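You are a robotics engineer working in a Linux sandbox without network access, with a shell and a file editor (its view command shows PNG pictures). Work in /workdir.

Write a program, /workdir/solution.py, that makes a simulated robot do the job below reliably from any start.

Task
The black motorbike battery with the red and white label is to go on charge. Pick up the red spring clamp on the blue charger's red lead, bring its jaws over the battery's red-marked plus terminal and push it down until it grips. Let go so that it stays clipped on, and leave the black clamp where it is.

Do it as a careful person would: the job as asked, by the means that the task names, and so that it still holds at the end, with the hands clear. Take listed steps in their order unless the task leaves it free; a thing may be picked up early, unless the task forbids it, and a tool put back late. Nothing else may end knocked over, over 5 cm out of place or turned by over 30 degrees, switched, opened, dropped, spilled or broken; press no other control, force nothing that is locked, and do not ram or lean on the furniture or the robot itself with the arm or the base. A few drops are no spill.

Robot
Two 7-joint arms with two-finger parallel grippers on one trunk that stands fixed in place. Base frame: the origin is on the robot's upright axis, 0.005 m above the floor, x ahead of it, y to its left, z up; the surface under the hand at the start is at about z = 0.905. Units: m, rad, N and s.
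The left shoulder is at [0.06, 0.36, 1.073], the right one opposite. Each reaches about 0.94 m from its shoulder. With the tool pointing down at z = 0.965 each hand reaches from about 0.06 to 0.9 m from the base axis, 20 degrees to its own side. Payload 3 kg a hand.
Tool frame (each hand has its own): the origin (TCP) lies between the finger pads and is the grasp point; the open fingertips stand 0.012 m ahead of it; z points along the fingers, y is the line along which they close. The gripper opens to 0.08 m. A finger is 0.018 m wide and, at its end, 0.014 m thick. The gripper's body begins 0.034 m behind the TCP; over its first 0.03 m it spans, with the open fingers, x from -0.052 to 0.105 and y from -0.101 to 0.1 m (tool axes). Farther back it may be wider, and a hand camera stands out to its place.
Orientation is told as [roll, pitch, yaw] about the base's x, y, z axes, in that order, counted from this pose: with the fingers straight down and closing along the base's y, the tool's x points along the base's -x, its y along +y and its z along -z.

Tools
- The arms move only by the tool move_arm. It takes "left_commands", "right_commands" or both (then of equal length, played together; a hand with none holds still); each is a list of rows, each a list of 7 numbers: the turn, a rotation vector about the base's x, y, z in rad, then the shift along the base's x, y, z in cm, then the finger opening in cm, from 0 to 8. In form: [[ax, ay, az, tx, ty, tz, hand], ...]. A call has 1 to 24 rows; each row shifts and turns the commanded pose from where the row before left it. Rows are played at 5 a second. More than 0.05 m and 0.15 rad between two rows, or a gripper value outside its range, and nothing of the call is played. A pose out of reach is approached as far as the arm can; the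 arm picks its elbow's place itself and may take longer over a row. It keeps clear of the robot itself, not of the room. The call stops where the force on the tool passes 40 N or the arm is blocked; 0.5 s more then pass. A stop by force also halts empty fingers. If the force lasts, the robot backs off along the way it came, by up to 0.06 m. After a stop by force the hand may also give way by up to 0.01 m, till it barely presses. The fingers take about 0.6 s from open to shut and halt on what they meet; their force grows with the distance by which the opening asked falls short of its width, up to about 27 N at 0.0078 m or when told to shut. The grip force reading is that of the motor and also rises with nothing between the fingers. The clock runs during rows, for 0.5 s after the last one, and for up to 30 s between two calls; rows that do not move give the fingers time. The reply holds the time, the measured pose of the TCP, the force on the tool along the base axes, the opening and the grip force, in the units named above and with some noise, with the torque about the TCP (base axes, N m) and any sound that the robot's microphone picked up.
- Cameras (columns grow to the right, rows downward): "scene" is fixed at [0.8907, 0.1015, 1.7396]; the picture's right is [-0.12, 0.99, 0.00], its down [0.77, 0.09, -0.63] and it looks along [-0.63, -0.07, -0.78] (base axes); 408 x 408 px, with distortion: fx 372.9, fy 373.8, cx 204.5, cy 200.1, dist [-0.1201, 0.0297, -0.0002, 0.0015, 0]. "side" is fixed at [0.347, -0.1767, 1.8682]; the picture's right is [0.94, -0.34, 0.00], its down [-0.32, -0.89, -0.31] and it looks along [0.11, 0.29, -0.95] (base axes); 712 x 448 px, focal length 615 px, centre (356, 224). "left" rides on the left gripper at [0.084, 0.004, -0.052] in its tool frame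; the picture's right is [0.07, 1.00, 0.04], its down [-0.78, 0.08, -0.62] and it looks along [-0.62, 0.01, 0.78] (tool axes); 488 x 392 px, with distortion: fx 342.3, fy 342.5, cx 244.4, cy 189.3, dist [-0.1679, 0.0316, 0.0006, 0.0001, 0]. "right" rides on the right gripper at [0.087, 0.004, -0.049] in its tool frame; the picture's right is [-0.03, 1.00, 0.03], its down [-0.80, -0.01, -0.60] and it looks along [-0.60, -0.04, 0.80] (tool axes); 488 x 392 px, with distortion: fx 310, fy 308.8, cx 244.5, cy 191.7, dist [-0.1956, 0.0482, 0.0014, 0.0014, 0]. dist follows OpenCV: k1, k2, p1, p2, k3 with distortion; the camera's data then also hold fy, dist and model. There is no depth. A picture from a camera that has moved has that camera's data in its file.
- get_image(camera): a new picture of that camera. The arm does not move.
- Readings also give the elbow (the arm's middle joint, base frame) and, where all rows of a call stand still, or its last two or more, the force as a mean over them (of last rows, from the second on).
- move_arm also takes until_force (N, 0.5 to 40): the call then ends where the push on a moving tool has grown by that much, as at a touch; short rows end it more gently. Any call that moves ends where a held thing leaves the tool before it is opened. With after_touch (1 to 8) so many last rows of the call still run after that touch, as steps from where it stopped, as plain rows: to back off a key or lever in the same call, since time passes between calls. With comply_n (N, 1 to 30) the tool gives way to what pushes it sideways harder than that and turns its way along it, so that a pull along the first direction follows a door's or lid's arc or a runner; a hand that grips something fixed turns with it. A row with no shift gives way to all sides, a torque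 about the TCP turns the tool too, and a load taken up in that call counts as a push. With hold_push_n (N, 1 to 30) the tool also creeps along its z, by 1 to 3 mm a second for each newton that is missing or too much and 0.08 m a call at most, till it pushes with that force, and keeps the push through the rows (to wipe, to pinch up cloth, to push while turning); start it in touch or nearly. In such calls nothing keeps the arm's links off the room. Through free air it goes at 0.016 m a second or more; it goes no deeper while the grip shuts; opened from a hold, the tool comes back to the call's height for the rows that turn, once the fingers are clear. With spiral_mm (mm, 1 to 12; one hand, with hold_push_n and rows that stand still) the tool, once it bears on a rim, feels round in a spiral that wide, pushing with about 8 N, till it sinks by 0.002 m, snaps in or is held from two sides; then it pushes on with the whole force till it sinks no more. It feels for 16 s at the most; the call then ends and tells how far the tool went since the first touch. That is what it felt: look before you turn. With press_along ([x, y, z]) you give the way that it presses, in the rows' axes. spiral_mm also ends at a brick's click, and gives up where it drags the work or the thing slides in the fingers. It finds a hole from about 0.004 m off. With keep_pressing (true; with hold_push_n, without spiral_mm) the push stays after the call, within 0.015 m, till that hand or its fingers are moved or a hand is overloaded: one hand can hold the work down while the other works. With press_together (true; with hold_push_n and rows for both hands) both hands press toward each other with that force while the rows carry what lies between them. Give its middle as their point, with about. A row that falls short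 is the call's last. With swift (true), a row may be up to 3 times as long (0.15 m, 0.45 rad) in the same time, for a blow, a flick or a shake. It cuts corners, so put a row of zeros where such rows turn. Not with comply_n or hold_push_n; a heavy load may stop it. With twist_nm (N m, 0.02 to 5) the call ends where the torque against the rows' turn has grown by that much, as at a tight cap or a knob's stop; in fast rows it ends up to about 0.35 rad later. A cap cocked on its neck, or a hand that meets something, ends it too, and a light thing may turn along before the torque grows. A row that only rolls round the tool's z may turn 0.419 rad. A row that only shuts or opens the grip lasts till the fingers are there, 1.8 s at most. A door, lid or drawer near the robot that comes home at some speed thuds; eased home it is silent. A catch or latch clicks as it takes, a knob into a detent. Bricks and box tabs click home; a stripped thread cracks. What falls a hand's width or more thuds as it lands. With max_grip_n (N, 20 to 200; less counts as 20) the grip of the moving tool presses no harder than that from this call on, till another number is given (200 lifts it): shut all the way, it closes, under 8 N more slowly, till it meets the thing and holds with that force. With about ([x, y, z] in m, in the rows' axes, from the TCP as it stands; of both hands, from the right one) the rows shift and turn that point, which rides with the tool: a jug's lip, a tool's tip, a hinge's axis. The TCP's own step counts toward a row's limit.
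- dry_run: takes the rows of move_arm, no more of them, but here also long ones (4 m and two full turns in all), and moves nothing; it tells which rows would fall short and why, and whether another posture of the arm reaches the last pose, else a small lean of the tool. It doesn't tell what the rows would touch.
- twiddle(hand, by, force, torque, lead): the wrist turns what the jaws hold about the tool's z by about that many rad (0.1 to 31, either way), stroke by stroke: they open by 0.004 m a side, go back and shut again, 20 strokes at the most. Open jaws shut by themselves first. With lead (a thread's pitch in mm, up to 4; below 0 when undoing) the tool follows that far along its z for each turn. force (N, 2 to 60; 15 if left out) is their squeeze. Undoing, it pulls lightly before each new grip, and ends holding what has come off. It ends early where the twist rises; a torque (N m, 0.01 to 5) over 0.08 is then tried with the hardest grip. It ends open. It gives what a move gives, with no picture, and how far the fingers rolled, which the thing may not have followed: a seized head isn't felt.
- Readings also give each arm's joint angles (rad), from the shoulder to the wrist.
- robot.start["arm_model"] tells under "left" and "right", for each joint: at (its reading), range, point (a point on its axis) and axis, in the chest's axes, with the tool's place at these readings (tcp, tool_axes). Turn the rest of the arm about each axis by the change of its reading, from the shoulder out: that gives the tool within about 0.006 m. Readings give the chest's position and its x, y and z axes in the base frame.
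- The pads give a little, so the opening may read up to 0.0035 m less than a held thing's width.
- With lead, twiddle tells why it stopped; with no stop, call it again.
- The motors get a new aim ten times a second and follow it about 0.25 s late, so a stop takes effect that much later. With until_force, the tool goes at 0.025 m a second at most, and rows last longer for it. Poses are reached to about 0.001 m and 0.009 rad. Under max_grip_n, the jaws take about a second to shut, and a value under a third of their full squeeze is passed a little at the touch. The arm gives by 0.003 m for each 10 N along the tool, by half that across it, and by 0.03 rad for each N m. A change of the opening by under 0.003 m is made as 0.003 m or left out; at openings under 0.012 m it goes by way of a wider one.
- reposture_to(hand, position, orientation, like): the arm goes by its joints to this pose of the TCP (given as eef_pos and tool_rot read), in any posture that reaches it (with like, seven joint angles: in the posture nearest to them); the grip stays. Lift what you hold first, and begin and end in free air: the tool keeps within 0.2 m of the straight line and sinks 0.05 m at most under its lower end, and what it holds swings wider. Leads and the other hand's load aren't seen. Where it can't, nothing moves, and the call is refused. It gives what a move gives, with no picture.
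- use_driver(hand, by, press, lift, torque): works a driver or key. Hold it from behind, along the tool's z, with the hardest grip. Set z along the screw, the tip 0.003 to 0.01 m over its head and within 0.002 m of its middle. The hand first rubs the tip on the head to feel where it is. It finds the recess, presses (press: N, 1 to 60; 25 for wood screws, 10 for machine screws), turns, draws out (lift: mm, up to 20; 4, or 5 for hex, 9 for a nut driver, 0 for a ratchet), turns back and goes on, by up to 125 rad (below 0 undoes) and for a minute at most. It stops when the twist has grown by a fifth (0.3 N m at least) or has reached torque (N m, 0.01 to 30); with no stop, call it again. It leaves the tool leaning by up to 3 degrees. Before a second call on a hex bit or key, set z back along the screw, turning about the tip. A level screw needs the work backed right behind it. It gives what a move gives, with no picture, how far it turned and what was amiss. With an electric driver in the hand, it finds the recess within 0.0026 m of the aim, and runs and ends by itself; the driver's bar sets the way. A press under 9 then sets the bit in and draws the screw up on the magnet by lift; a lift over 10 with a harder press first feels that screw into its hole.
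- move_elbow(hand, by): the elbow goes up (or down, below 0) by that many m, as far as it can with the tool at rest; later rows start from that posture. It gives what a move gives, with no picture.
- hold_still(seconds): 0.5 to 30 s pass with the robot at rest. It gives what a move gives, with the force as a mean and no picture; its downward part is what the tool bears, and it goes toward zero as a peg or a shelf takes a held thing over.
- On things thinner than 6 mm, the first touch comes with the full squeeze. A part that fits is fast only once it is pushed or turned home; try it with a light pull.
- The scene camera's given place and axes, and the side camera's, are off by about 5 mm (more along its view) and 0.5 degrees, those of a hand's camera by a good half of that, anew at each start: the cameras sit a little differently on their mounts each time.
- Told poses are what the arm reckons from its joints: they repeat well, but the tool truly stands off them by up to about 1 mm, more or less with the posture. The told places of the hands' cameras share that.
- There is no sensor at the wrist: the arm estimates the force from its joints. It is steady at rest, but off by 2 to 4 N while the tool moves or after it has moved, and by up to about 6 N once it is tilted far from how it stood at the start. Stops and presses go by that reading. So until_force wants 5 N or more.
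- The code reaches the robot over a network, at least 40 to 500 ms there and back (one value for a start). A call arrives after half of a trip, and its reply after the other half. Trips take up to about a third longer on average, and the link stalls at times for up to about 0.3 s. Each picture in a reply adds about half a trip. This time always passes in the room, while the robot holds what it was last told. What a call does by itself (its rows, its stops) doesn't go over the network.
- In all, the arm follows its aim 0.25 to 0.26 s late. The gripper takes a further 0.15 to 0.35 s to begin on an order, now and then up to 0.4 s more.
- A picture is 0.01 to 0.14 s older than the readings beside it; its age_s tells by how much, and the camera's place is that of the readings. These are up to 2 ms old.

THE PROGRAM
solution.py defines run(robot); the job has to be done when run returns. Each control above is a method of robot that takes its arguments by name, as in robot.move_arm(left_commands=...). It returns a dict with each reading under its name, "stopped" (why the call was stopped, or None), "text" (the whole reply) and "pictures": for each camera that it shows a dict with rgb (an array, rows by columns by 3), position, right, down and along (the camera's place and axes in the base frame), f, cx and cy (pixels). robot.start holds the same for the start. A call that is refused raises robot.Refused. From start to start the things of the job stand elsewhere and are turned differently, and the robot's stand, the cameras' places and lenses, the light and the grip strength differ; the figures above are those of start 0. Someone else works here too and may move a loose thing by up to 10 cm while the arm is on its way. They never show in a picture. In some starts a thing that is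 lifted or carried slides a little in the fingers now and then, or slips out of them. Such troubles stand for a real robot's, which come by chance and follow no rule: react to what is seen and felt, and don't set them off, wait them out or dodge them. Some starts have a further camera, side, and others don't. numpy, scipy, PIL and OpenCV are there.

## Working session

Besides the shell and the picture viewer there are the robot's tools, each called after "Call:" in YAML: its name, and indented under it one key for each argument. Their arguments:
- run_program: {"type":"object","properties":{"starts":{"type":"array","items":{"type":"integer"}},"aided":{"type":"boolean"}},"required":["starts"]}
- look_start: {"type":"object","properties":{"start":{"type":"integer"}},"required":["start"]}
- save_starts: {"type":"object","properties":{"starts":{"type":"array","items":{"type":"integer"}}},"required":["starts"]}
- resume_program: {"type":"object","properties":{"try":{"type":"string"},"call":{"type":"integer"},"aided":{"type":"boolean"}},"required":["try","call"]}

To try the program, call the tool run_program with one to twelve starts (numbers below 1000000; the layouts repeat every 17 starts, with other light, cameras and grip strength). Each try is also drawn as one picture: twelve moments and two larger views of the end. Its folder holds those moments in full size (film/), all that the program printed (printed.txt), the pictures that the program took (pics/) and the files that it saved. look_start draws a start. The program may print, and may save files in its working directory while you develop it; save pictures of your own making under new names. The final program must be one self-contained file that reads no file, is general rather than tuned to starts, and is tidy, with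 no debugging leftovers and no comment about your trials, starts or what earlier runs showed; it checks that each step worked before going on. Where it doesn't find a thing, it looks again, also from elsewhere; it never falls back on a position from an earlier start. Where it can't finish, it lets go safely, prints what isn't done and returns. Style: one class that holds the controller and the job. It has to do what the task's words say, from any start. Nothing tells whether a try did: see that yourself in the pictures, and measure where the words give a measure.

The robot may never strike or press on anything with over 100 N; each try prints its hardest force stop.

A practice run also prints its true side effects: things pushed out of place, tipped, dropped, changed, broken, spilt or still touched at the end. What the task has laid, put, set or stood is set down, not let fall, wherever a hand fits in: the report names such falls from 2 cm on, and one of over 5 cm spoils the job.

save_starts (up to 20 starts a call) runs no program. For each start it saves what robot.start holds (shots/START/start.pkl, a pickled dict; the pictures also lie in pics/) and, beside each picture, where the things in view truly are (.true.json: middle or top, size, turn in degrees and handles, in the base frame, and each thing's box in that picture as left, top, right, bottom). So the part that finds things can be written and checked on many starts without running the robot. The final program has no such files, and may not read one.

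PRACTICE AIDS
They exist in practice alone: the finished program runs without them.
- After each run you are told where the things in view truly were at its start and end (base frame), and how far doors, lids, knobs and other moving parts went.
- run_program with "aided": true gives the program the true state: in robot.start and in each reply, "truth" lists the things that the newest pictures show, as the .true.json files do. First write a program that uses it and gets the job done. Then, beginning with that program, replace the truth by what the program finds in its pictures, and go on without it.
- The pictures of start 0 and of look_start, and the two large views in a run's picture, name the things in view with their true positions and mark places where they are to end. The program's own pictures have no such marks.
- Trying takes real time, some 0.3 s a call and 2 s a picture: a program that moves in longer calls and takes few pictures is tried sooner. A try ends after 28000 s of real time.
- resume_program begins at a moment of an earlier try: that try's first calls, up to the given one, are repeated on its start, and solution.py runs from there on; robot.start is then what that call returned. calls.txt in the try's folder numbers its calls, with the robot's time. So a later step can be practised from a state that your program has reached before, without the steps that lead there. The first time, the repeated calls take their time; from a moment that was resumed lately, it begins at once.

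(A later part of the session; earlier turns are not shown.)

```bash
cd /workdir; sed -n 330,700p src/50_job.py; cat dev/build.sh; cat dev/trace.py; cat dev/brief.sh
```

```text
    def grasps(self, arm):
        """Ways to take the clamp from above, the best first: square on, across both handles."""
        obstacles = self.obstacles()
        options = []
        for bearing, pitch, height in product(np.arange(16) * np.pi / 8, GRASP_PITCHES,
                                              GRASP_HEIGHTS):
            hold = hold_at(bearing, pitch, height)
            if tilt_of(-(self.clamp @ hold)[:3, 2]) > 0.9:
                continue
            tool, quarter = self.grasp_pose(hold), round(bearing / (np.pi / 2))
            square = quarter * np.pi / 2
            cost = (self.crowding(tool, self.boxes(arm, width_at(hold) + FINGER_ROOM), obstacles)
                    + self.strain(shifted(tool, UP * TRAVEL_HEIGHT), arm) + self.staleness(tool)
                    + 2 * abs(pitch) + 12 * abs(bearing - square) + 0.5 * (quarter % 2 == 0)
                    + 80 * (height - GRASP_HEIGHTS[0]) + 0.2 * abs(self.yaw_and_lean(tool, arm)[1]))
            onward = self.presses(arm, np.linalg.inv(hold), tool)[0][0]
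            cost += min(onward, DETOUR_COST) if abs(pitch) < 1 else DETOUR_COST
            options.append(SimpleNamespace(cost=cost, hold=hold,
                                           squared=hold_at(square, pitch, height)))
        return sorted(options, key=lambda option: option.cost)

    def choose_grasp(self):
        """The best grasp in reach, after a change of arms if the other is much better placed."""
        best, others_best = (min((grasp.cost for grasp in self.grasps(arm)), default=np.inf)
                             for arm in (self.arm, self.other_arm()))
        if others_best < best - 6:
            self.change_arms()
            self.locate_battery()
            self.locate_clamp()
        for grasp in self.grasps(self.arm)[:12]:
            tool = self.grasp_pose(grasp.hold)
            if np.isfinite(grasp.cost) and self.in_reach([shifted(tool, UP * TRAVEL_HEIGHT), tool]):
                return grasp
        raise RuntimeError("no grasp of the clamp is in reach")

    def best_in_reach(self, options):
        """Of (cost, pose) for the loaded tool, the best pose with room for the hand, or None."""
        boxes, obstacles = self.boxes(self.arm, self.gap() + FINGER_ROOM), self.obstacles()
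        options = [(cost + self.crowding(tool, boxes, obstacles) + self.staleness(tool), tool)
                   for cost, tool in options]
        for cost, tool in sorted(options, key=lambda option: option[0])[:12]:
            if cost < 30 and self.in_reach([*self.route(tool), tool, shifted(tool, UP * 0.05)]):
                return tool
        return None

    def plan_press(self):
        """The tool's pose for pressing with the present grip, or None."""
        if tilt_of(-self.grip[:3, 2]) > 1.1:
            return None
        return self.best_in_reach(self.presses(self.arm, self.grip, self.arm.aim))

    def plan_rest(self):
        """The tool's pose for putting the clamp on free bench, lying if it cannot be stood up."""
        obstacles = self.obstacles()
        pitch = np.arctan2(*-self.grip[[0, 2], 2])
        options = []
        for nearer, tip, change in product((0, 0.05, 0.1), (0, 1, -1), np.arange(-4, 4) * np.pi / 4):
            spot = self.home - (nearer, 0, 0)
            outward = unit(spot - self.arm.shoulder)
            tool = pose(spot, turn(UP * (heading(outward) + change))
                        @ turn([0, tip * np.pi / 2 - pitch, 0]) @ TOOL_DOWN)
            clamp = tool @ self.grip
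            tool[2, 3] += self.bench + 0.002 - lowest_corner(clamp, [CLAMP_BOX])
            room = np.linalg.norm((obstacles - spot)[:, :2], axis=1).min()
            if tilt_of(-tool[:3, 2]) < 1:
                options.append((self.strain(shifted(tool, UP * TRAVEL_HEIGHT), self.arm)
                                + 10 * ramp(room, 0.13, 0.03) + 0.2 * abs(change)
                                + abs(tip) * (4 + 3 * clamp[:3, 2] @ outward), tool))
        tool = self.best_in_reach(options)
        return self.clamp @ np.linalg.inv(self.grip) if tool is None else tool

    # ------------------------------------------------------------ steps

    def pick_up(self):
        grasp = self.choose_grasp()
        self.tried.append(self.grasp_pose(grasp.hold))
        opening = width_at(grasp.hold) + FINGER_ROOM
        self.clipped, self.arm.opening = False, opening
        self.travel(shifted(self.grasp_pose(grasp.hold), UP * 2 * HOVER))
        views = []
        for height in (HOVER, 0):
            self.follow_clamp(views, 0.012)
            tool = shifted(self.grasp_pose(grasp.hold), UP * height)
            self.descend(tool, 0.02)
            if apart(tool, self.tool())[0] > 0.006:
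                raise RuntimeError("the hand was held up on its way down to the clamp")
        self.follow_clamp(views, 0.006)
        self.set_fingers(0)
        hold = min(grasp.hold, grasp.squared, key=lambda hold: abs(width_at(hold) - self.gap()))
        if abs(width_at(hold) - self.gap()) > 0.005:
            self.set_fingers(opening)
            raise RuntimeError("the fingers did not close on the clamp")
        self.grip = pose(to_local(self.tool(), self.clamp[:3, 3]) * [1, 0, 1], hold[:3, :3].T)
        self.travel(self.arm.aim)
        self.measure_grip(self.look())

    def seat_on_post(self, yaw):
        """Lower the jaws onto the middle of the plus post until they touch it."""
        seat, lag = self.on_post(yaw), np.zeros(3)
        self.travel(seat @ np.linalg.inv(self.grip))
        for allowance in (0.001, 0.001, 0.0013, 0.0016):
            aimed = shifted(seat, lag)
            goal, foot = aimed @ np.linalg.inv(self.grip), self.grip[:3, 3]
            touched = (self.descend(shifted(goal, UP * 0.005), 0.01)
                       or self.descend(shifted(goal, UP * -0.010), 0.0015))
            if self.clipped:
                return
            self.measure_grip(self.look())
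            clamp = self.tool() @ self.grip
            miss = (clamp - seat)[:3, 3]
            upright = tilt_of(clamp[:3, 2]) < 40 * allowance
            if touched and upright and np.hypot(*miss[:2]) < allowance and abs(miss[2]) < 0.005:
                return
            lag = np.clip(aimed[:3, 3] - to_base(self.tool(), foot), -0.003, 0.003) * [1, 1, 0]
            self.go(shifted(self.arm.aim, UP * (0.01 + max(0, -miss[2]))), 0.01)
        raise RuntimeError("the jaws did not come to rest on the plus post")

    def press_home(self):
        """Push until the clamp grips: it is heard to snap, or it holds against a light pull."""
        for force in PRESS_N:
            if not self.clipped:
                self.descend(shifted(self.arm.aim, UP * -0.045), 0.0019, force)
                self.go(at_height(self.arm.aim, self.tool()[2, 3]))
        if not self.clipped:
            seated, height = self.arm.aim, self.tool()[2, 3]
            self.move(shifted(seated, UP * 0.004))
            self.clipped = self.tool()[2, 3] - height < 0.0007
            self.move(seated)
        if not self.clipped:
            raise RuntimeError("the clamp did not grip the post")

    def clip_on(self):
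        press = self.plan_press()
        if press is None:
            self.set_down()
            raise RuntimeError("the clamp had to be set down for a better grip")
        self.tried.append(press)
        self.measure_battery(press[:3, :3])
        self.seat_on_post(heading((press @ self.grip)[:3, 0]))
        self.press_home()

    def let_go(self):
        self.clamp = self.tool() @ self.grip
        self.set_fingers(self.gap() + FINGER_ROOM)
        self.go(shifted(self.arm.aim, UP * RETREAT), 0.02, shortfall=0.025)

    def set_down(self):
        """Put the clamp on the bench, if it is held."""
        if self.grip is not None:
            if not self.clipped:
                tool = self.plan_rest()
                self.travel(tool)
                self.descend(shifted(tool, UP * -0.015), 0.02)
            self.let_go()

    def stays_on(self):
        return (self.clipped and tilt_of(self.clamp[:3, 2]) < 0.1
                and apart(self.clamp, self.on_post())[0] < 0.005)

    def check_from_afar(self):
        """Draw the hand back and look whether the clamp stands on the plus post."""
        inward = unit((self.arm.shoulder - self.arm.aim[:3, 3]) * [1, 1, 0])
        views = [self.look()] + self.look_from([shifted(self.arm.aim, 0.06 * (UP + inward))])
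        fit = fit_clamp(views, self.on_post(heading(self.clamp[:3, 0])))
        self.clamp = fit.pose
        if fit.quality < GOOD_FIT or not self.stays_on():
            raise RuntimeError("the clamp is not seen to stay on the post")

    def attempt(self):
        """Do what is left of the job."""
        if self.grip is None:
            self.locate_battery()
            self.locate_clamp()
            if self.stays_on():
                return
            self.pick_up()
        if not self.clipped:
            self.clip_on()
        self.let_go()
        self.check_from_afar()

    def succeeds(self, step, tries):
        for _ in range(tries):
            try:
                step()
                return True
            except (RuntimeError, self.robot.Refused) as trouble:
                print(f"Setback: {trouble}")
        return False

    def run(self):
        self.succeeds(self.change_arms, 2)
        for _ in range(GRIPS):
            if self.succeeds(self.attempt, TRIES_A_GRIP):
                print("The red clamp is clipped to the plus terminal.")
                return
            self.succeeds(self.set_down, 3)
        print("Not done: the red clamp is not clipped to the plus terminal.")


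def run(robot):
    ClampJob(robot).run()
#!/bin/bash
# usage: build.sh [extra files...]
cd /workdir
python3 - "$@" <<'P'
import glob,sys
s='\n\n'.join(open(f).read().rstrip('\n')+'\n' for f in sorted(glob.glob('src/*.py')))
for f in sys.argv[1:]: s+=open(f).read()
open('solution.py','w').write(s); compile(s,'solution.py','exec'); print(len(s.splitlines()),'lines')
P


# ======== development tracing (not part of the final program)
import pickle as _pk, sys as _sys, time as _time, traceback as _tb, os as _os
np.set_printoptions(precision=2, suppress=True, linewidth=220)
_LOG=[]; _T={}
class _Spy:
    def __init__(s,r): s._r=r; s.start=r.start; s.Refused=r.Refused; s.note(r.start); s.fill()
    def fill(s):
        s.start=dict(s.start); s.start['pictures']=dict(s.start.get('pictures') or {})
        s.start.setdefault('arm_model',{n:{'point':[[.06,.36*k,0]]} for n,k in SIDE.items()})
        for n in SIDE:
            if n not in s.start['pictures']: s.start['pictures'][n]=s._r.get_image(camera=n)['pictures'][n]
    def note(s,rep):
        for t in rep.get('truth',[]) or []: _T[t['name']]=t
    def __getattr__(s,n):
        f=getattr(s._r,n)
        def g(**k):
            rep=f(**k); s.note(rep)
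            if n=='get_image': s.pic=rep['pictures'][k['camera']]
            if n=='dry_run' and 'fall short' in rep['text']: print('   dry:',rep['text'][:160].replace('\n',' '))
            if n=='move_arm' and (rep['stopped'] or rep.get('heard')): print('   t=%.1f'%rep['time_s'],'STOP',str(rep['stopped'])[:100],'| heard',rep.get('heard'),k.get('until_force'))
            return rep
        return g
def _true():
    if 'motorbike battery' not in _T or 'red charging clamp' not in _T: return None
    b=_T['motorbike battery'];c=_T['red charging clamp']
    return pose([*b['centre'][:2],b['foot_top_z'][0]+.11],turn(UP*np.radians(b['yaw']))),c
def _wrap(name):
    f=getattr(ClampJob,name)
    def g(self,*a,**k):
        t0=_time.process_time(); r=f(self,*a,**k); tr=_true(); x=''
        if name=='look':
            _LOG.append(dict(tag=_sys._getframe(1).f_code.co_name if _sys._getframe(1).f_code.co_name!='look_from' else _sys._getframe(2).f_code.co_name,cam=self.arm.name,pic=self.robot.pic,truth=list(_T.values()),tool=self.tool(),grip=self.grip,battery=self.battery,clamp=self.clamp,mount=self.arm.mount,screens=list(r.screens),st={k:v for k,v in self.readings.items() if k not in('pictures','truth','arm_model')})); return r
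        if name in('locate_battery','measure_battery'): x=f'{self.battery[:3,3]*1e3} yaw {np.degrees(heading(self.battery[:3,0])):.1f}'+(f' err {(self.battery-tr[0])[:3,3]*1e3}' if tr else '')
        if name=='calibrate_on': x=f'{r is not None} {self.arm.mount[:3,3]*1e3} {np.degrees(turn_between(np.eye(4),self.arm.mount))}'
        if name in('locate_clamp','follow_clamp'): m=to_base(self.clamp,[0,0,.0325]); x=f'{m*1e3} z {self.clamp[:3,2]} y {self.clamp[:3,1]} q {_Q[-1]:.2f}'+(f' err {(m-tr[1]["centre"])*1e3} tilt {tr[1]["tilt"]}' if tr else '')
        if name=='grasps': x=a[0].name+' '+' | '.join(f'{o.cost:.1f} w{width_at(o.hold)*1e3:.0f} h{o.hold[2,3]*1e3:.0f} p{np.arctan2(o.hold[2,0],-o.hold[2,2]):.2f} yaw{self.yaw_and_lean(self.grasp_pose(o.hold),a[0])[0]:.1f}' for o in r[:4])
        if name=='measure_grip': c=self.tool()@self.grip; x=f'foot {self.grip[:3,3]*1e3} pitch {np.degrees(np.arctan2(*-self.grip[[0,2],2])):.1f} q {_Q[-1]:.2f} miss {(c-self.on_post(0))[:3,3]*1e3} tilt {np.degrees(tilt_of(c[:3,2])):.1f}'+(f' TRUE miss {(tr[1]["centre"]-to_base(tr[0],POST_TOP)-UP*.0325)*1e3} tilt {tr[1]["tilt"]}' if tr else '')
        if name=='plan_press': x='None' if r is None else f'yaw {self.yaw_and_lean(r,self.arm)[0]:.2f} lean {self.yaw_and_lean(r,self.arm)[2]} stretch {self.stretch(r,self.arm):.3f}'
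        if name=='set_fingers': x=f'{a} gap {self.gap()} F {self.readings[self.arm.name+"_gripper_force"]}'
        if name=='check_from_afar': x=f'q {_Q[-1]:.2f}'
        if name=='plan_rest': x=f'{r[:3,3]*1e3} clamp z {(r@self.grip)[:3,2]} yaw {self.yaw_and_lean(r,self.arm)[0]:.2f}'
        if name=='descend': x=f'{r} F {self.readings[self.arm.name+"_wrist_force"]} off {(self.tool()-a[0])[:3,3]*1e3}'
        print('t=%.1f'%self.readings['time_s'],name,'(%.1fs)'%(_time.process_time()-t0),x); return r
    setattr(ClampJob,name,g)
for _n in 'look locate_battery measure_battery calibrate_on locate_clamp follow_clamp grasps measure_grip plan_press set_fingers check_from_afar press_home plan_rest change_arms descend'.split(): _wrap(_n)
_Q=[0]; _fc=fit_clamp
def fit_clamp(*a,**k):
    r=_fc(*a,**k); _Q.append(r.quality); return r
def _main(job): job.run()
def run(robot):
    _sys.stdout=open('out.txt','w')
    try: _main(ClampJob(_Spy(robot)))
    except Exception: _tb.print_exc(file=_sys.stdout)
    finally:
        _pk.dump(_LOG,open('log.pkl','wb')); _sys.stdout.close(); _sys.stdout=_sys.__stdout__
        print(''.join(l for l in open('out.txt') if not l.startswith(('t=','   ')))[-600:])
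#!/bin/bash
for d in "$@"; do echo "== $d"; grep -E "locate_clamp|grasps.*right|plan_|Setback|DROP|RESULT|heard (s|p|t)|Trace|Error|change_arms|clipped|Not done" $d/out.txt | sed 's/ |.*|.*//; s/(right hand).*|//; s/([0-9.]*s) //; s/ y \[[^]]*\] q [0-9.]*//' | uniq | cut -c1-150; done
```

```bash
cd /workdir; ls runs | tail -20; awk -F'[= ]' '{ if ($1=="t") t=$2; if (t>500) print }' runs/020_start13/out.txt | cut -c1-220 | head -90
```

```text
012_start7
012_start8
012_start9
013_start1
014_start1
015_start1
016_start12
016_start13
016_start16
016_start17
016_start20
016_start6
017_start10
017_start13
017_start2
017_start8
018_start13
018_start16
019_start13
020_start13
t=508.2 locate_clamp (9.6s) [583.16 -34.59 927.39] z [-0.67  0.75 -0.03] y [-0.55 -0.47  0.69] q 0.29 err [-0.84  0.41 -0.61] tilt 90
t=508.2 grasps (0.1s) right 49.7 w38 h45 p-0.80 yaw2.3 | 50.4 w38 h54 p-0.80 yaw2.3 | 57.3 w33 h45 p-0.92 yaw2.4 | 58.0 w33 h54 p-0.92 yaw2.4
t=508.2 grasps (0.1s) left 50.5 w38 h45 p-0.80 yaw-4.0 | 51.2 w38 h54 p-0.80 yaw-4.0 | 57.5 w33 h45 p-0.92 yaw-3.9 | 58.3 w33 h54 p-0.92 yaw-3.9
t=508.2 grasps (0.1s) right 49.7 w38 h45 p-0.80 yaw2.3 | 50.4 w38 h54 p-0.80 yaw2.3 | 57.3 w33 h45 p-0.92 yaw2.4 | 58.0 w33 h54 p-0.92 yaw2.4
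t=519.8 follow_clamp (0.1s) [584.48 -34.21 926.21] z [-0.69  0.73  0.01] y [-0.5  -0.48  0.72] q 0.95 err [ 0.48  0.79 -1.79] tilt 90
   t=526.6 STOP stopped in row 6 (right hand): the force on the tool changed by as much as was asked; the commanded  | heard None 7.0
t=526.6 descend (0.0s) True F [-0.9, 1.7, 3.0] off [-0.61 -2.39 25.15]
Setback: the hand was held up on its way down to the clamp
t=538.5 locate_battery (0.2s) [ 440.9    -1.99 1019.36] yaw 117.7 err [-0.1   0.01  0.36]
t=550.6 locate_clamp (9.4s) [583.14 -34.52 927.77] z [-0.67  0.74 -0.02] y [-0.54 -0.47  0.7 ] q 0.26 err [-0.86  0.48 -0.23] tilt 90
t=550.6 grasps (0.1s) right 48.7 w38 h45 p-0.92 yaw2.2 | 49.4 w38 h54 p-0.92 yaw2.2 | 57.3 w33 h45 p-0.92 yaw2.4 | 58.0 w33 h54 p-0.92 yaw2.4
t=550.6 grasps (0.1s) left 52.6 w38 h45 p-0.92 yaw-4.1 | 53.4 w38 h54 p-0.92 yaw-4.1 | 57.5 w33 h45 p-0.92 yaw-3.9 | 58.3 w33 h54 p-0.92 yaw-3.9
t=550.6 grasps (0.1s) right 48.7 w38 h45 p-0.92 yaw2.2 | 49.4 w38 h54 p-0.92 yaw2.2 | 57.3 w33 h45 p-0.92 yaw2.4 | 58.0 w33 h54 p-0.92 yaw2.4
t=561.7 follow_clamp (0.1s) [584.48 -33.67 926.72] z [-0.68  0.73 -0.01] y [-0.51 -0.47  0.72] q 0.96 err [ 0.48  1.33 -1.28] tilt 90
   t=567.3 STOP stopped in row 5 (right hand): the force on the tool changed by as much as was asked; the commanded  | heard None 7.0
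t=567.3 descend (0.0s) True F [0.0, 0.8, 2.4] off [-2.76 -2.58 41.99]
Setback: the hand was held up on its way down to the clamp
t=578.9 locate_battery (0.2s) [ 440.9    -1.99 1019.36] yaw 117.7 err [-0.1   0.01  0.36]
t=591.0 locate_clamp (9.6s) [583.51 -34.41 927.27] z [-0.67  0.74 -0.01] y [-0.55 -0.49  0.67] q 0.27 err [-0.49  0.59 -0.73] tilt 90
t=591.0 grasps (0.1s) right 57.7 w38 h45 p-0.80 yaw2.3 | 58.0 w38 h45 p-0.92 yaw2.3 | 58.4 w38 h54 p-0.80 yaw2.3 | 58.7 w38 h54 p-0.92 yaw2.3
t=591.0 grasps (0.1s) left 58.5 w38 h45 p-0.80 yaw-4.0 | 58.7 w38 h45 p-0.92 yaw-4.0 | 59.2 w38 h54 p-0.80 yaw-4.0 | 59.4 w38 h54 p-0.92 yaw-4.0
t=591.0 grasps (0.1s) right 57.7 w38 h45 p-0.80 yaw2.3 | 58.0 w38 h45 p-0.92 yaw2.3 | 58.4 w38 h54 p-0.80 yaw2.3 | 58.7 w38 h54 p-0.92 yaw2.3
t=602.6 follow_clamp (0.1s) [584.76 -33.82 926.2 ] z [-0.69  0.73  0.  ] y [-0.51 -0.48  0.72] q 0.95 err [ 0.76  1.18 -1.8 ] tilt 90
   t=609.4 STOP stopped in row 6 (right hand): the force on the tool changed by as much as was asked; the commanded  | heard None 7.0
t=609.4 descend (0.0s) True F [1.4, 1.1, 1.6] off [-1.6  -2.88 25.99]
Setback: the hand was held up on its way down to the clamp
t=621.4 locate_battery (0.2s) [ 440.9    -1.99 1019.36] yaw 117.7 err [-0.1   0.01  0.36]
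t=633.9 locate_clamp (9.7s) [583.6  -34.6  927.29] z [-0.67  0.74 -0.02] y [-0.54 -0.48  0.69] q 0.28 err [-0.4   0.4  -0.71] tilt 90
t=633.9 grasps (0.1s) right 57.3 w33 h45 p-0.92 yaw2.4 | 58.0 w33 h54 p-0.92 yaw2.4 | 61.0 w38 h45 p-1.57 yaw2.3 | 61.3 w38 h45 p1.57 yaw-0.8
t=633.9 grasps (0.1s) left 57.5 w33 h45 p-0.92 yaw-3.8 | 58.3 w33 h54 p-0.92 yaw-3.8 | 61.0 w38 h45 p1.57 yaw-0.8 | 61.5 w33 h45 p1.57 yaw-0.8
t=633.9 grasps (0.1s) right 57.3 w33 h45 p-0.92 yaw2.4 | 58.0 w33 h54 p-0.92 yaw2.4 | 61.0 w38 h45 p-1.57 yaw2.3 | 61.3 w38 h45 p1.57 yaw-0.8
t=645.5 follow_clamp (0.1s) [584.42 -34.35 926.73] z [-0.68  0.73 -0.  ] y [-0.5  -0.47  0.73] q 0.93 err [ 0.42  0.65 -1.27] tilt 90
t=652.0 descend (0.0s) False F [-0.3, 1.1, -0.3] off [-0.36 -2.27  1.17]
t=652.0 follow_clamp (0.1s) [584.35 -34.36 928.75] z [-0.69  0.73 -0.01] y [-0.5  -0.47  0.73] q 0.91 err [0.35 0.64 0.75] tilt 90
   t=655.6 STOP stopped in row 2 (right hand): the force on the tool changed by as much as was asked; the commanded  | heard None 7.0
t=655.6 descend (0.0s) True F [-0.1, 0.8, 2.8] off [-0.16 -2.02 30.39]
Setback: the hand was held up on its way down to the clamp
t=667.9 locate_battery (0.2s) [ 440.9    -1.99 1019.36] yaw 117.7 err [-0.1   0.01  0.36]
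t=679.8 locate_clamp (9.5s) [583.69 -34.49 927.2 ] z [-0.67  0.75 -0.02] y [-0.55 -0.47  0.69] q 0.26 err [-0.31  0.51 -0.8 ] tilt 90
t=679.8 grasps (0.1s) right 61.0 w38 h45 p-1.57 yaw2.3 | 61.3 w33 h45 p-0.92 yaw2.4 | 61.3 w38 h45 p1.57 yaw-0.8 | 61.5 w33 h45 p-1.57 yaw2.3
t=679.8 grasps (0.1s) left 61.0 w38 h45 p1.57 yaw-0.8 | 61.5 w33 h45 p1.57 yaw-0.8 | 61.5 w33 h45 p-0.92 yaw-3.9 | 61.6 w38 h45 p-1.57 yaw-4.0
t=679.8 grasps (0.1s) right 61.0 w38 h45 p-1.57 yaw2.3 | 61.3 w33 h45 p-0.92 yaw2.4 | 61.3 w38 h45 p1.57 yaw-0.8 | 61.5 w33 h45 p-1.57 yaw2.3
t=691.4 follow_clamp (0.1s) [584.24 -35.02 928.77] z [-0.68  0.73 -0.01] y [-0.51 -0.47  0.72] q 0.87 err [ 0.24 -0.02  0.77] tilt 90
t=698.1 descend (0.0s) False F [0.9, 1.9, -1.0] off [-0.2  -3.01  0.17]
t=698.1 follow_clamp (0.1s) [584.22 -35.08 929.04] z [-0.68  0.73 -0.01] y [-0.51 -0.46  0.72] q 0.92 err [ 0.22 -0.08  1.04] tilt 90
t=702.5 descend (0.0s) False F [-0.8, 1.8, 0.8] off [-0.1  -2.97  0.3 ]
t=702.5 follow_clamp (0.1s) [583.94 -34.83 928.34] z [-0.68  0.73 -0.  ] y [-0.51 -0.47  0.72] q 0.88 err [-0.06  0.17  0.34] tilt 90
t=705.1 set_fingers (0.0s) (0,) gap 0.0323 F 39.1
t=707.5 measure_grip (0.0s) foot [42.57 -0.67 14.3 ] pitch 89.8 q 0.96 miss [ 193.62 -103.13   49.77] tilt 90.3 TRUE miss [171.82 -78.56  16.5 ] tilt 90
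t=707.5 plan_press (0.0s) None
t=707.5 plan_rest (0.1s) [605.02 -58.69 939.83] clamp z [-0.88 -0.48  0.  ] yaw 3.65
   t=720.1 STOP stopped in row 9 (right hand): the force on the tool changed by as much as was asked; the commanded  | heard None 7.0
t=720.1 descend (0.0s) True F [1.2, 2.1, -1.5] off [-0.32 -2.41 13.67]
t=721.5 set_fingers (0.0s) (0.053399999999999996,) gap 0.0535 F 0.5
Setback: the clamp had to be set down for a better grip
t=738.0 locate_battery (0.2s) [ 440.9    -1.99 1019.36] yaw 117.7 err [-0.1   0.01  0.36]
t=752.9 locate_clamp (10.5s) [615.57 -60.97 926.05] z [-0.99  0.1   0.01] y [-0.05 -0.58  0.82] q 0.53 err [-0.43  0.03 -0.95] tilt 90
t=752.9 grasps (0.1s) right 24.9 w33 h54 p-1.57 yaw3.0 | 25.0 w33 h45 p-1.57 yaw3.0 | 34.2 w38 h54 p-1.57 yaw3.0 | 41.0 w38 h45 p-1.57 yaw3.0
t=752.9 grasps (0.1s) left 24.9 w33 h54 p-1.57 yaw-3.2 | 25.0 w33 h45 p-1.57 yaw-3.2 | 34.2 w38 h54 p-1.57 yaw-3.2 | 41.0 w38 h45 p-1.57 yaw-3.2
t=752.9 grasps (0.1s) right 24.9 w33 h54 p-1.57 yaw3.0 | 25.0 w33 h45 p-1.57 yaw3.0 | 34.2 w38 h54 p-1.57 yaw3.0 | 41.0 w38 h45 p-1.57 yaw3.0
t=765.8 follow_clamp (0.1s) [616.28 -60.41 927.87] z [-0.99  0.1  -0.02] y [-0.07 -0.6   0.8 ] q 0.89 err [0.28 0.59 0.87] tilt 90
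t=772.6 descend (0.0s) False F [0.9, -0.1, 0.1] off [-0.39 -2.7  -0.02]
t=772.6 follow_clamp (0.1s) [616.58 -60.38 928.85] z [-0.99  0.1  -0.02] y [-0.08 -0.6   0.79] q 0.82 err [0.58 0.62 1.85] tilt 90
t=777.1 descend (0.0s) False F [0.1, 0.6, 1.7] off [-0.49 -3.41  0.69]
Setback: the clamp is no longer where it was seen
t=790.9 locate_battery (0.2s) [ 440.9    -1.99 1019.36] yaw 117.7 err [-0.1   0.01  0.36]
t=803.4 locate_clamp (9.3s) [614.75 -63.92 926.44] z [-0.97  0.25  0.01] y [-0.13 -0.56  0.82] q 0.58 err [-0.25  0.08 -0.56] tilt 90
t=803.4 grasps (0.1s) right 24.5 w33 h45 p-1.57 yaw2.9 | 24.6 w33 h54 p-1.57 yaw2.9 | 30.4 w38 h45 p-1.57 yaw2.9 | 30.5 w38 h54 p-1.57 yaw2.9
t=803.4 grasps (0.1s) left 24.6 w33 h45 p-1.57 yaw-3.4 | 24.7 w33 h54 p-1.57 yaw-3.4 | 30.4 w38 h45 p-1.57 yaw-3.4 | 30.5 w38 h54 p-1.57 yaw-3.4
t=803.4 grasps (0.1s) right 24.5 w33 h45 p-1.57 yaw2.9 | 24.6 w33 h54 p-1.57 yaw2.9 | 30.4 w38 h45 p-1.57 yaw2.9 | 30.5 w38 h54 p-1.57 yaw2.9
t=814.9 follow_clamp (0.1s) [615.96 -63.64 927.76] z [-0.97  0.26 -0.02] y [-0.17 -0.57  0.81] q 0.91 err [0.96 0.36 0.76] tilt 90
t=821.8 descend (0.0s) False F [-0.7, -0.4, 0.0] off [ 0.81 -2.19 -1.2 ]
t=821.8 follow_clamp (0.1s) [616.22 -63.83 928.57] z [-0.97  0.25 -0.01] y [-0.16 -0.58  0.8 ] q 0.87 err [1.22 0.17 1.57] tilt 90
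t=826.2 descend (0.0s) False F [-0.5, -0.1, 0.9] off [ 0.67 -2.76 -1.75]
t=826.2 follow_clamp (0.1s) [616.82 -63.87 930.2 ] z [-0.97  0.26 -0.04] y [-0.19 -0.58  0.8 ] q 0.57 err [2.82 4.13 3.2 ] tilt 90
t=828.2 set_fingers (0.0s) (0,) gap 0.0224 F 39.4
t=830.6 measure_grip (0.8s) foot [42.88  2.45 20.63] pitch 89.0 q 0.30 miss [ 228.19 -132.57   52.7 ] tilt 89.6 TRUE miss [ 196.82 -124.56   20.5 ] tilt 90
t=830.6 plan_press (0.0s) None
t=830.6 plan_rest (0.1s) [605.02 -58.69 949.29] clamp z [-0.96  0.28  0.  ] yaw 2.86
   t=841.5 STOP stopped in row 9 (right hand): the force on the tool changed by as much as was asked; the commanded  | heard None 7.0
t=841.5 descend (0.0s) True F [0.1, -0.3, -1.1] off [ 1.38 -2.91 12.51]
t=842.9 set_fingers (0.0s) (0.0441,) gap 0.0442 F 0.2
Setback: the clamp had to be set down for a better grip
Not done: the red clamp is not clipped to the plus terminal.
```

```bash
cd /workdir; dev/build.sh dev/trace.py; awk 'length>100' src/*.py
```

```text
1138 lines
        sure = on_edge & (best > 0.8) & (best > match[:4].max(axis=0) + 0.25) & (height > bench + 0.015)
    on_lid = to_base(battery, grid(*(np.arange(-half, half, 0.005) for half in (0.08, 0.05)), heights))
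        for nearer, tip, change in product((0, 0.05, 0.1), (0, 1, -1), np.arange(-4, 4) * np.pi / 4):
```

Call:
run_program:
  starts: [102,103,104,105,106,111]

```text
start 102: the program ran to its end; ended at 92 s after 52 calls; force stops 0; side effects: none; picture: runs/021_start102/film.png
truly, at the start (base frame, m): motorbike battery middle [0.491, 0.099, 0.973], turned 108.0 degrees; spark test button middle [0.6, 0.397, 0.947], slid to -0.0 (shut 0.0, open 0.005); tail light bulb middle [0.55, 0.297, 0.935], turned -133.0 degrees; used spark plug middle [0.516, 0.439, 0.96], turned -88.0 degrees; new spark plug middle [0.514, 0.479, 0.96], turned -88.0 degrees; black charging clamp middle [0.574, 0.216, 0.944], turned -88.0 degrees; spark plug stand middle [0.515, 0.459, 0.93], turned -88.0 degrees; plug blast button middle [0.595, 0.527, 0.951], slid to -0.0 (shut 0.0, open 0.005); sooty spark plug middle [0.513, 0.519, 0.96], turned -88.0 degrees; fuse middle [0.52, 0.221, 0.914], turned -110.0 degrees; battery pack middle [0.532, -0.257, 0.94], turned -94.0 degrees; battery pack middle [0.577, -0.149, 0.94], turned -92.0 degrees; open parts bin middle [0.931, 0.365, 1.226], turned -88.0 degrees; red charging clamp middle [0.584, -0.054, 0.944], turned -88.0 degrees; black charging lead middle [0.725, 0.19, 0.915]; M6 x 20 bolt middle [0.931, 0.259, 1.211], turned -97.0 degrees
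truly, at the end (base frame, m): motorbike battery middle [0.491, 0.099, 0.973], turned 108.0 degrees; red charging clamp middle [0.474, 0.151, 1.068], turned -88.0 degrees; black charging clamp middle [0.574, 0.216, 0.944], turned -88.0 degrees; fuse middle [0.52, 0.221, 0.914], turned -110.0 degrees; tail light bulb middle [0.55, 0.297, 0.935], turned -133.0 degrees; sooty spark plug middle [0.513, 0.519, 0.96], turned -88.0 degrees; red charging lead middle [0.68, 0.063, 0.955]; new spark plug middle [0.514, 0.479, 0.96], turned -88.0 degrees; used spark plug middle [0.516, 0.439, 0.96], turned -88.0 degrees; plug blast button middle [0.595, 0.527, 0.951], slid to -0.0 (shut 0.0, open 0.005); spark plug stand middle [0.515, 0.459, 0.93], turned -88.0 degrees; battery pack middle [0.577, -0.149, 0.94], turned -92.0 degrees; socket middle [0.333, 0.793, 0.926], turned -88.0 degrees; black charging lead middle [0.725, 0.19, 0.915]; battery charger switch middle [0.786, -0.016, 1.004], turned to -0.0 degrees (shut 0.0, open 50.0); charger voltage dial middle [0.784, 0.059, 0.971], turned to 0.0 degrees (shut 0.0, open 60.0)
truly, parts that move: spark test button slides from 0 (shut) to 5 (open) mm: -0 at the start, -0 to -0 on the way, -0 at the end; plug blast button slides from 0 (shut) to 5 (open) mm: -0 at the start, -0 to -0 on the way, -0 at the end; tester switch turns from 0 (shut) to 50 (open) degrees: -0 at the start, -0 to -0 on the way, -0 at the end; battery charger switch turns from 0 (shut) to 50 (open) degrees: -0 at the start, -0 to -0 on the way, -0 at the end; charger voltage dial turns from 0 (shut) to 60 (open) degrees: 0 at the start, 0 to 0 on the way, 0 at the end; socket drawer slides from 0 (shut) to 416 (open) mm: 0 at the start, 0 to 0 on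 the way, 0 at the end; spanner drawer slides from 0 (shut) to 416 (open) mm: 0 at the start, 0 to 0 on the way, 0 at the end
The red clamp is clipped to the plus terminal.

start 103: the program ran to its end; ended at 100 s after 58 calls; force stops 0; side effects: none; picture: runs/021_start103/film.png
truly, at the start (base frame, m): motorbike battery middle [0.616, 0.024, 0.967], turned -44.0 degrees; tail light bulb middle [0.656, 0.25, 0.928], turned -122.0 degrees; used spark plug middle [0.646, 0.361, 0.953], turned -97.0 degrees; new spark plug middle [0.651, 0.401, 0.953], turned -97.0 degrees; spark test button middle [0.723, 0.306, 0.941], slid to -0.0 (shut 0.0, open 0.005); black charging clamp middle [0.669, 0.131, 0.937], turned -97.0 degrees; spark plug stand middle [0.649, 0.381, 0.924], turned -97.0 degrees; battery pack middle [0.616, -0.23, 0.934], turned -101.0 degrees; fuse middle [0.615, 0.139, 0.907], turned -113.0 degrees; sooty spark plug middle [0.656, 0.44, 0.953], turned -97.0 degrees; red charging clamp middle [0.637, -0.137, 0.937], turned -97.0 degrees; battery pack middle [0.553, -0.349, 0.934], turned -48.0 degrees; tester switch middle [0.816, -0.284, 0.975], turned to -0.0 degrees (shut 0.0, open 50.0); plug blast button middle [0.739, 0.435, 0.945], slid to -0.0 (shut 0.0, open 0.005); battery charger switch middle [0.843, -0.131, 0.998], turned to -0.0 degrees (shut 0.0, open 50.0); red charging lead middle [0.787, -0.141, 0.909]
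truly, at the end (base frame, m): motorbike battery middle [0.616, 0.024, 0.967], turned -44.0 degrees; red charging clamp middle [0.656, -0.014, 1.062], turned -98.0 degrees; red charging lead middle [0.791, -0.082, 0.95]; black charging clamp middle [0.669, 0.131, 0.937], turned -97.0 degrees; battery charger switch middle [0.843, -0.131, 0.998], turned to -0.0 degrees (shut 0.0, open 50.0); battery pack middle [0.616, -0.23, 0.934], turned -101.0 degrees; charger voltage dial middle [0.852, -0.057, 0.965], turned to 0.0 degrees (shut 0.0, open 60.0); fuse middle [0.615, 0.139, 0.907], turned -113.0 degrees; black charging lead middle [0.815, 0.082, 0.909]; battery charger middle [0.919, -0.055, 1.002], turned -97.0 degrees; tester switch middle [0.816, -0.284, 0.975], turned to -0.0 degrees (shut 0.0, open 50.0); tail light bulb middle [0.656, 0.25, 0.928], turned -122.0 degrees; socket middle [0.521, 0.738, 0.92], turned -97.0 degrees; battery pack middle [0.553, -0.349, 0.934], turned -48.0 degrees; sooty spark plug middle [0.656, 0.44, 0.953], turned -97.0 degrees
truly, parts that move: spark test button slides from 0 (shut) to 5 (open) mm: -0 at the start, -0 to -0 on the way, -0 at the end; tester switch turns from 0 (shut) to 50 (open) degrees: -0 at the start, -0 to -0 on the way, -0 at the end; plug blast button slides from 0 (shut) to 5 (open) mm: -0 at the start, -0 to -0 on the way, -0 at the end; battery charger switch turns from 0 (shut) to 50 (open) degrees: -0 at the start, -0 to -0 on the way, -0 at the end; charger voltage dial turns from 0 (shut) to 60 (open) degrees: 0 at the start, 0 to 0 on the way, 0 at the end; spanner drawer slides from 0 (shut) to 416 (open) mm: 0 at the start, 0 to 0 on the way, 0 at the end
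The red clamp is clipped to the plus terminal.

start 104: the program ran to its end; ended at 77 s after 53 calls; force stops 0; side effects: none; picture: runs/021_start104/film.png
truly, at the start (base frame, m): motorbike battery middle [0.371, -0.05, 0.973], turned -114.0 degrees; black charging clamp middle [0.629, 0.141, 0.943], turned -96.0 degrees; tail light bulb middle [0.576, 0.212, 0.934], turned -96.0 degrees; fuse middle [0.61, 0.182, 0.913], turned -86.0 degrees; battery pack middle [0.575, -0.312, 0.94], turned -101.0 degrees; tool pack charger middle [0.667, -0.503, 0.942], turned -96.0 degrees; spark test button middle [0.681, 0.316, 0.947], slid to -0.0 (shut 0.0, open 0.005); battery pack middle [0.578, -0.221, 0.94], turned -100.0 degrees; tester switch middle [0.778, -0.274, 0.981], turned to -0.0 degrees (shut 0.0, open 50.0); used spark plug middle [0.604, 0.37, 0.959], turned -96.0 degrees; red charging clamp middle [0.598, -0.128, 0.943], turned -97.0 degrees; black charging lead middle [0.774, 0.092, 0.914]; new spark plug middle [0.609, 0.41, 0.959], turned -96.0 degrees; spark plug stand middle [0.606, 0.39, 0.93], turned -96.0 degrees; charger voltage dial middle [0.813, -0.046, 0.971], turned to 0.0 degrees (shut 0.0, open 60.0); battery charger switch middle [0.804, -0.121, 1.004], turned to -0.0 degrees (shut 0.0, open 50.0)
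truly, at the end (base frame, m): motorbike battery middle [0.371, -0.05, 0.973], turned -114.0 degrees; red charging clamp middle [0.348, -0.1, 1.068], turned -96.0 degrees; battery pack middle [0.578, -0.221, 0.94], turned -100.0 degrees; red charging lead middle [0.618, -0.124, 0.959]; sooty spark plug middle [0.613, 0.449, 0.959], turned -96.0 degrees; battery pack middle [0.575, -0.312, 0.94], turned -101.0 degrees; new spark plug middle [0.609, 0.41, 0.959], turned -96.0 degrees; used spark plug middle [0.604, 0.37, 0.959], turned -96.0 degrees
truly, parts that move: spark test button slides from 0 (shut) to 5 (open) mm: -0 at the start, -0 to -0 on the way, -0 at the end; tester switch turns from 0 (shut) to 50 (open) degrees: -0 at the start, -0 to -0 on the way, -0 at the end; charger voltage dial turns from 0 (shut) to 60 (open) degrees: 0 at the start, 0 to 0 on the way, 0 at the end; battery charger switch turns from 0 (shut) to 50 (open) degrees: -0 at the start, -0 to -0 on the way, -0 at the end; spanner drawer slides from 0 (shut) to 416 (open) mm: 0 at the start, 0 to 0 on the way, 0 at the end; socket drawer slides from 0 (shut) to 416 (open) mm: 0 at the start, 0 to 0 on the way, 0 at the end
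The red clamp is clipped to the plus terminal.

start 105: the program ran to its end; ended at 113 s after 58 calls; force stops 0; side effects: none; picture: runs/021_start105/film.png
truly, at the start (base frame, m): motorbike battery middle [0.434, -0.035, 0.97], turned 1.0 degrees; battery pack middle [0.565, -0.166, 0.937], turned -93.0 degrees; battery pack middle [0.538, -0.291, 0.937], turned -73.0 degrees; black charging clamp middle [0.567, 0.199, 0.94], turned -89.0 degrees; red charging clamp middle [0.573, -0.07, 0.94], turned -89.0 degrees; tail light bulb middle [0.478, 0.3, 0.931], turned -145.0 degrees; fuse middle [0.525, 0.264, 0.91], turned -69.0 degrees; tester switch middle [0.77, -0.191, 0.978], turned to -0.0 degrees (shut 0.0, open 50.0); battery charger switch middle [0.776, -0.036, 1.0], turned to -0.0 degrees (shut 0.0, open 50.0); spark test button middle [0.596, 0.38, 0.944], slid to -0.0 (shut 0.0, open 0.005); charger voltage dial middle [0.775, 0.039, 0.968], turned to 0.0 degrees (shut 0.0, open 60.0); black charging lead middle [0.718, 0.17, 0.911]
truly, at the end (base frame, m): motorbike battery middle [0.434, -0.035, 0.97], turned 1.0 degrees; red charging clamp middle [0.489, -0.034, 1.065], turned -89.0 degrees; battery pack middle [0.565, -0.166, 0.937], turned -93.0 degrees; red charging lead middle [0.676, -0.039, 0.951]; sooty spark plug middle [0.511, 0.503, 0.956], turned -89.0 degrees; battery pack middle [0.538, -0.291, 0.937], turned -73.0 degrees; new spark plug middle [0.512, 0.463, 0.956], turned -89.0 degrees; used spark plug middle [0.513, 0.423, 0.956], turned -89.0 degrees; plug blast button middle [0.593, 0.51, 0.948], slid to -0.0 (shut 0.0, open 0.005); spark plug stand middle [0.512, 0.443, 0.927], turned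 -89.0 degrees; battery charger switch middle [0.776, -0.036, 1.0], turned to -0.0 degrees (shut 0.0, open 50.0); black charging clamp middle [0.567, 0.199, 0.94], turned -89.0 degrees; socket middle [0.335, 0.78, 0.923], turned -89.0 degrees; tester switch middle [0.77, -0.191, 0.978], turned to -0.0 degrees (shut 0.0, open 50.0); soldering iron middle [0.575, 0.814, 0.947], turned -89.0 degrees; charger voltage dial middle [0.775, 0.039, 0.968], turned to 0.0 degrees (shut 0.0, open 60.0)
truly, parts that move: tester switch turns from 0 (shut) to 50 (open) degrees: -0 at the start, -0 to -0 on the way, -0 at the end; battery charger switch turns from 0 (shut) to 50 (open) degrees: -0 at the start, -0 to -0 on the way, -0 at the end; spark test button slides from 0 (shut) to 5 (open) mm: -0 at the start, -0 to -0 on the way, -0 at the end; charger voltage dial turns from 0 (shut) to 60 (open) degrees: 0 at the start, 0 to 0 on the way, 0 at the end; plug blast button slides from 0 (shut) to 5 (open) mm: -0 at the start, -0 to -0 on the way, -0 at the end
The red clamp is clipped to the plus terminal.

start 106: the program ran to its end; ended at 81 s after 52 calls; force stops 0; side effects: none; picture: runs/021_start106/film.png
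truly, at the start (base frame, m): motorbike battery middle [0.455, -0.012, 0.971], turned -144.0 degrees; battery pack middle [0.556, -0.309, 0.938], turned -129.0 degrees; battery pack middle [0.628, -0.213, 0.938], turned -99.0 degrees; tester switch middle [0.83, -0.26, 0.98], turned to -0.0 degrees (shut 0.0, open 50.0); red charging clamp middle [0.646, -0.119, 0.942], turned -95.0 degrees; tool pack charger middle [0.725, -0.492, 0.94], turned -95.0 degrees; black charging clamp middle [0.669, 0.15, 0.942], turned -95.0 degrees; tail light bulb middle [0.614, 0.219, 0.933], turned -95.0 degrees; fuse middle [0.613, 0.175, 0.912], turned -50.0 degrees; battery charger switch middle [0.852, -0.107, 1.002], turned to -0.0 degrees (shut 0.0, open 50.0); red charging lead middle [0.797, -0.118, 0.913]; 15 a fuses drawer middle [0.97, -0.538, 1.246], slid to 0.0 (shut 0.0, open 0.112); used spark plug middle [0.638, 0.378, 0.958], turned -95.0 degrees; spark test button middle [0.716, 0.326, 0.945], slid to -0.0 (shut 0.0, open 0.005)
truly, at the end (base frame, m): motorbike battery middle [0.455, -0.012, 0.971], turned -144.0 degrees; red charging clamp middle [0.411, -0.045, 1.066], turned -95.0 degrees; battery pack middle [0.628, -0.213, 0.938], turned -99.0 degrees; red charging lead middle [0.675, -0.087, 0.957]; battery pack middle [0.556, -0.309, 0.938], turned -129.0 degrees; sooty spark plug middle [0.644, 0.458, 0.958], turned -95.0 degrees; new spark plug middle [0.641, 0.418, 0.958], turned -95.0 degrees
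truly, parts that move: tester switch turns from 0 (shut) to 50 (open) degrees: -0 at the start, -0 to -0 on the way, -0 at the end; battery charger switch turns from 0 (shut) to 50 (open) degrees: -0 at the start, -0 to -0 on the way, -0 at the end; 15 a fuses drawer slides from 0 (shut) to 112 (open) mm: 0 at the start, 0 to 0 on the way, 0 at the end; spark test button slides from 0 (shut) to 5 (open) mm: -0 at the start, -0 to -0 on the way, -0 at the end; socket drawer slides from 0 (shut) to 416 (open) mm: 0 at the start, 0 to 0 on the way, 0 at the end; charger voltage dial turns from 0 (shut) to 60 (open) degrees: 0 at the start, 0 to 0 on the way, 0 at the end; spanner drawer slides from 0 (shut) to 416 (open) mm: 0 at the start, 0 to 0 on the way, 0 at the end
The red clamp is clipped to the plus terminal.

start 111: the program ran to its end; ended at 84 s after 58 calls; force stops 0; side effects: none; picture: runs/021_start111/film.png
truly, at the start (base frame, m): motorbike battery middle [0.749, 0.073, 0.965], turned -167.0 degrees; battery pack middle [0.737, -0.312, 0.932], turned -27.0 degrees; battery pack middle [0.773, -0.18, 0.932], turned -90.0 degrees; red charging clamp middle [0.776, -0.084, 0.936], turned -86.0 degrees; used spark plug middle [0.688, 0.405, 0.952], turned -86.0 degrees; new spark plug middle [0.685, 0.445, 0.952], turned -86.0 degrees; tail light bulb middle [0.688, 0.188, 0.927], turned -70.0 degrees; spark test button middle [0.774, 0.367, 0.939], slid to -0.0 (shut 0.0, open 0.005); spark plug stand middle [0.687, 0.425, 0.922], turned -86.0 degrees; sooty spark plug middle [0.682, 0.485, 0.952], turned -86.0 degrees; fuse middle [0.704, 0.259, 0.906], turned -132.0 degrees; black charging clamp middle [0.756, 0.185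, 0.936], turned -86.0 degrees; tester switch middle [0.98, -0.194, 0.974], turned to -0.0 degrees (shut 0.0, open 50.0); plug blast button middle [0.764, 0.496, 0.943], slid to -0.0 (shut 0.0, open 0.005); spanner drawer middle [0.616, -0.312, 0.768], slid to 0.0 (shut 0.0, open 0.416)
truly, at the end (base frame, m): motorbike battery middle [0.749, 0.073, 0.965], turned -167.0 degrees; red charging clamp middle [0.695, 0.061, 1.06], turned -86.0 degrees; tail light bulb middle [0.688, 0.188, 0.927], turned -70.0 degrees; black charging clamp middle [0.756, 0.185, 0.936], turned -86.0 degrees; red charging lead middle [0.896, 0.012, 0.964]; battery pack middle [0.773, -0.18, 0.932], turned -90.0 degrees; fuse middle [0.704, 0.259, 0.906], turned -132.0 degrees; battery charger switch middle [0.977, -0.039, 0.996], turned to -0.0 degrees (shut 0.0, open 50.0); charger voltage dial middle [0.971, 0.036, 0.963], turned to 0.0 degrees (shut 0.0, open 60.0); black charging lead middle [0.908, 0.164, 0.907]; battery pack middle [0.737, -0.312, 0.932], turned -27.0 degrees; spark test button middle [0.774, 0.367, 0.939], slid to -0.0 (shut 0.0, open 0.005); sooty spark plug middle [0.682, 0.485, 0.952], turned -86.0 degrees
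truly, parts that move: spark test button slides from 0 (shut) to 5 (open) mm: -0 at the start, -0 to -0 on the way, -0 at the end; tester switch turns from 0 (shut) to 50 (open) degrees: -0 at the start, -0 to -0 on the way, -0 at the end; plug blast button slides from 0 (shut) to 5 (open) mm: -0 at the start, -0 to -0 on the way, -0 at the end; spanner drawer slides from 0 (shut) to 416 (open) mm: 0 at the start, 0 to 0 on the way, 0 at the end; battery charger switch turns from 0 (shut) to 50 (open) degrees: -0 at the start, -0 to -0 on the way, -0 at the end; charger voltage dial turns from 0 (shut) to 60 (open) degrees: 0 at the start, 0 to 0 on the way, 0 at the end; socket drawer slides from 0 (shut) to 416 (open) mm: 0 at the start, 0 to 0 on the way, 0 at the end
The red clamp is clipped to the plus terminal.
```

```bash
cd /workdir; ls runs/021_start102; dev/brief.sh runs/021_*; python3 - <<'P'
import numpy as np
for b,y,c in [((.491,.099,.973),108,(.474,.151,1.068)),((.616,.024,.967),-44,(.656,-.014,1.062)),((.371,-.05,.973),-114,(.348,-.1,1.068)),((.434,-.035,.97),1,(.489,-.034,1.065)),((.455,-.012,.971),-144,(.411,-.045,1.066)),((.749,.073,.965),-167,(.695,.061,1.06))]:
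    y=np.radians(y); print(np.round((np.array(c)-b-[.055*np.cos(y),.055*np.sin(y),.095])*1e3,1))
P
```

```text
calls.txt
film
film.png
log.pkl
out.txt
pics
printed.txt
solution.py
== runs/021_start102
t=2.3 change_arms 
t=42.2 locate_clamp [583.38 -53.85 942.87] z [0. 0. 1.]
t=42.2 grasps right 0.1 w32 h45 p0.00 yaw1.6
t=69.8 plan_press yaw 1.61 lean [ 0.01  0.   -0.  ] stretch 0.608
   t=85.8 STOP stopped in row 7  heard snap 20.0
The red clamp is clipped to the plus terminal.
== runs/021_start103
t=3.5 change_arms 
t=45.9 locate_clamp [ 638.99 -137.21  937.87] z [-0. -0.  1.]
t=45.9 grasps right 0.1 w32 h45 p0.00 yaw1.4
t=72.3 plan_press yaw 1.44 lean [ 0.   -0.01  0.  ] stretch 0.636
   t=94.5 STOP stopped in row 8  heard snap 20.0
The red clamp is clipped to the plus terminal.
== runs/021_start104
t=3.0 change_arms 
t=36.9 locate_clamp [ 598.36 -126.9   941.31] z [ 0. -0.  1.]
t=36.9 grasps right 0.0 w32 h45 p0.00 yaw1.4
t=60.9 plan_press yaw 1.46 lean [ 0. -0.  0.] stretch 0.367
   t=73.3 STOP stopped in row 6  heard snap 20.0
The red clamp is clipped to the plus terminal.
== runs/021_start105
t=3.2 change_arms 
t=49.9 locate_clamp [572.51 -70.01 940.08] z [-0. -0.  1.]
t=49.9 grasps right 2.0 w22 h45 p-0.15 yaw3.2
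t=82.7 plan_press yaw 3.16 lean [-0.    0.15  0.  ] stretch 0.522
   t=105.9 STOP stopped in row 7  heard snap 20.0
The red clamp is clipped to the plus terminal.
== runs/021_start106
t=3.3 change_arms 
t=39.4 locate_clamp [ 645.15 -119.21  942.28] z [0.01 0.   1.  ]
t=39.4 grasps right 0.1 w32 h45 p0.00 yaw1.5
t=61.8 plan_press yaw 1.48 lean [-0.  0.  0.] stretch 0.440
   t=75.3 STOP stopped in row 7  heard snap 20.0
The red clamp is clipped to the plus terminal.
== runs/021_start111
t=3.2 change_arms 
t=38.8 locate_clamp [775.45 -83.81 934.95] z [0. 0. 1.]
t=38.8 grasps right 5.9 w22 h45 p-0.30 yaw0.1
t=61.8 plan_press yaw 0.07 lean [ 0.03 -0.31  0.  ] stretch 0.645
   t=79.9 STOP stopped in row 9  heard snap 20.0
The red clamp is clipped to the plus terminal.
[-0.  -0.3  0. ]
[0.4 0.2 0. ]
[-0.6  0.2  0. ]
[ 0.  0. -0.]
[ 0.5 -0.7  0. ]
[-0.4  0.4  0. ]
```

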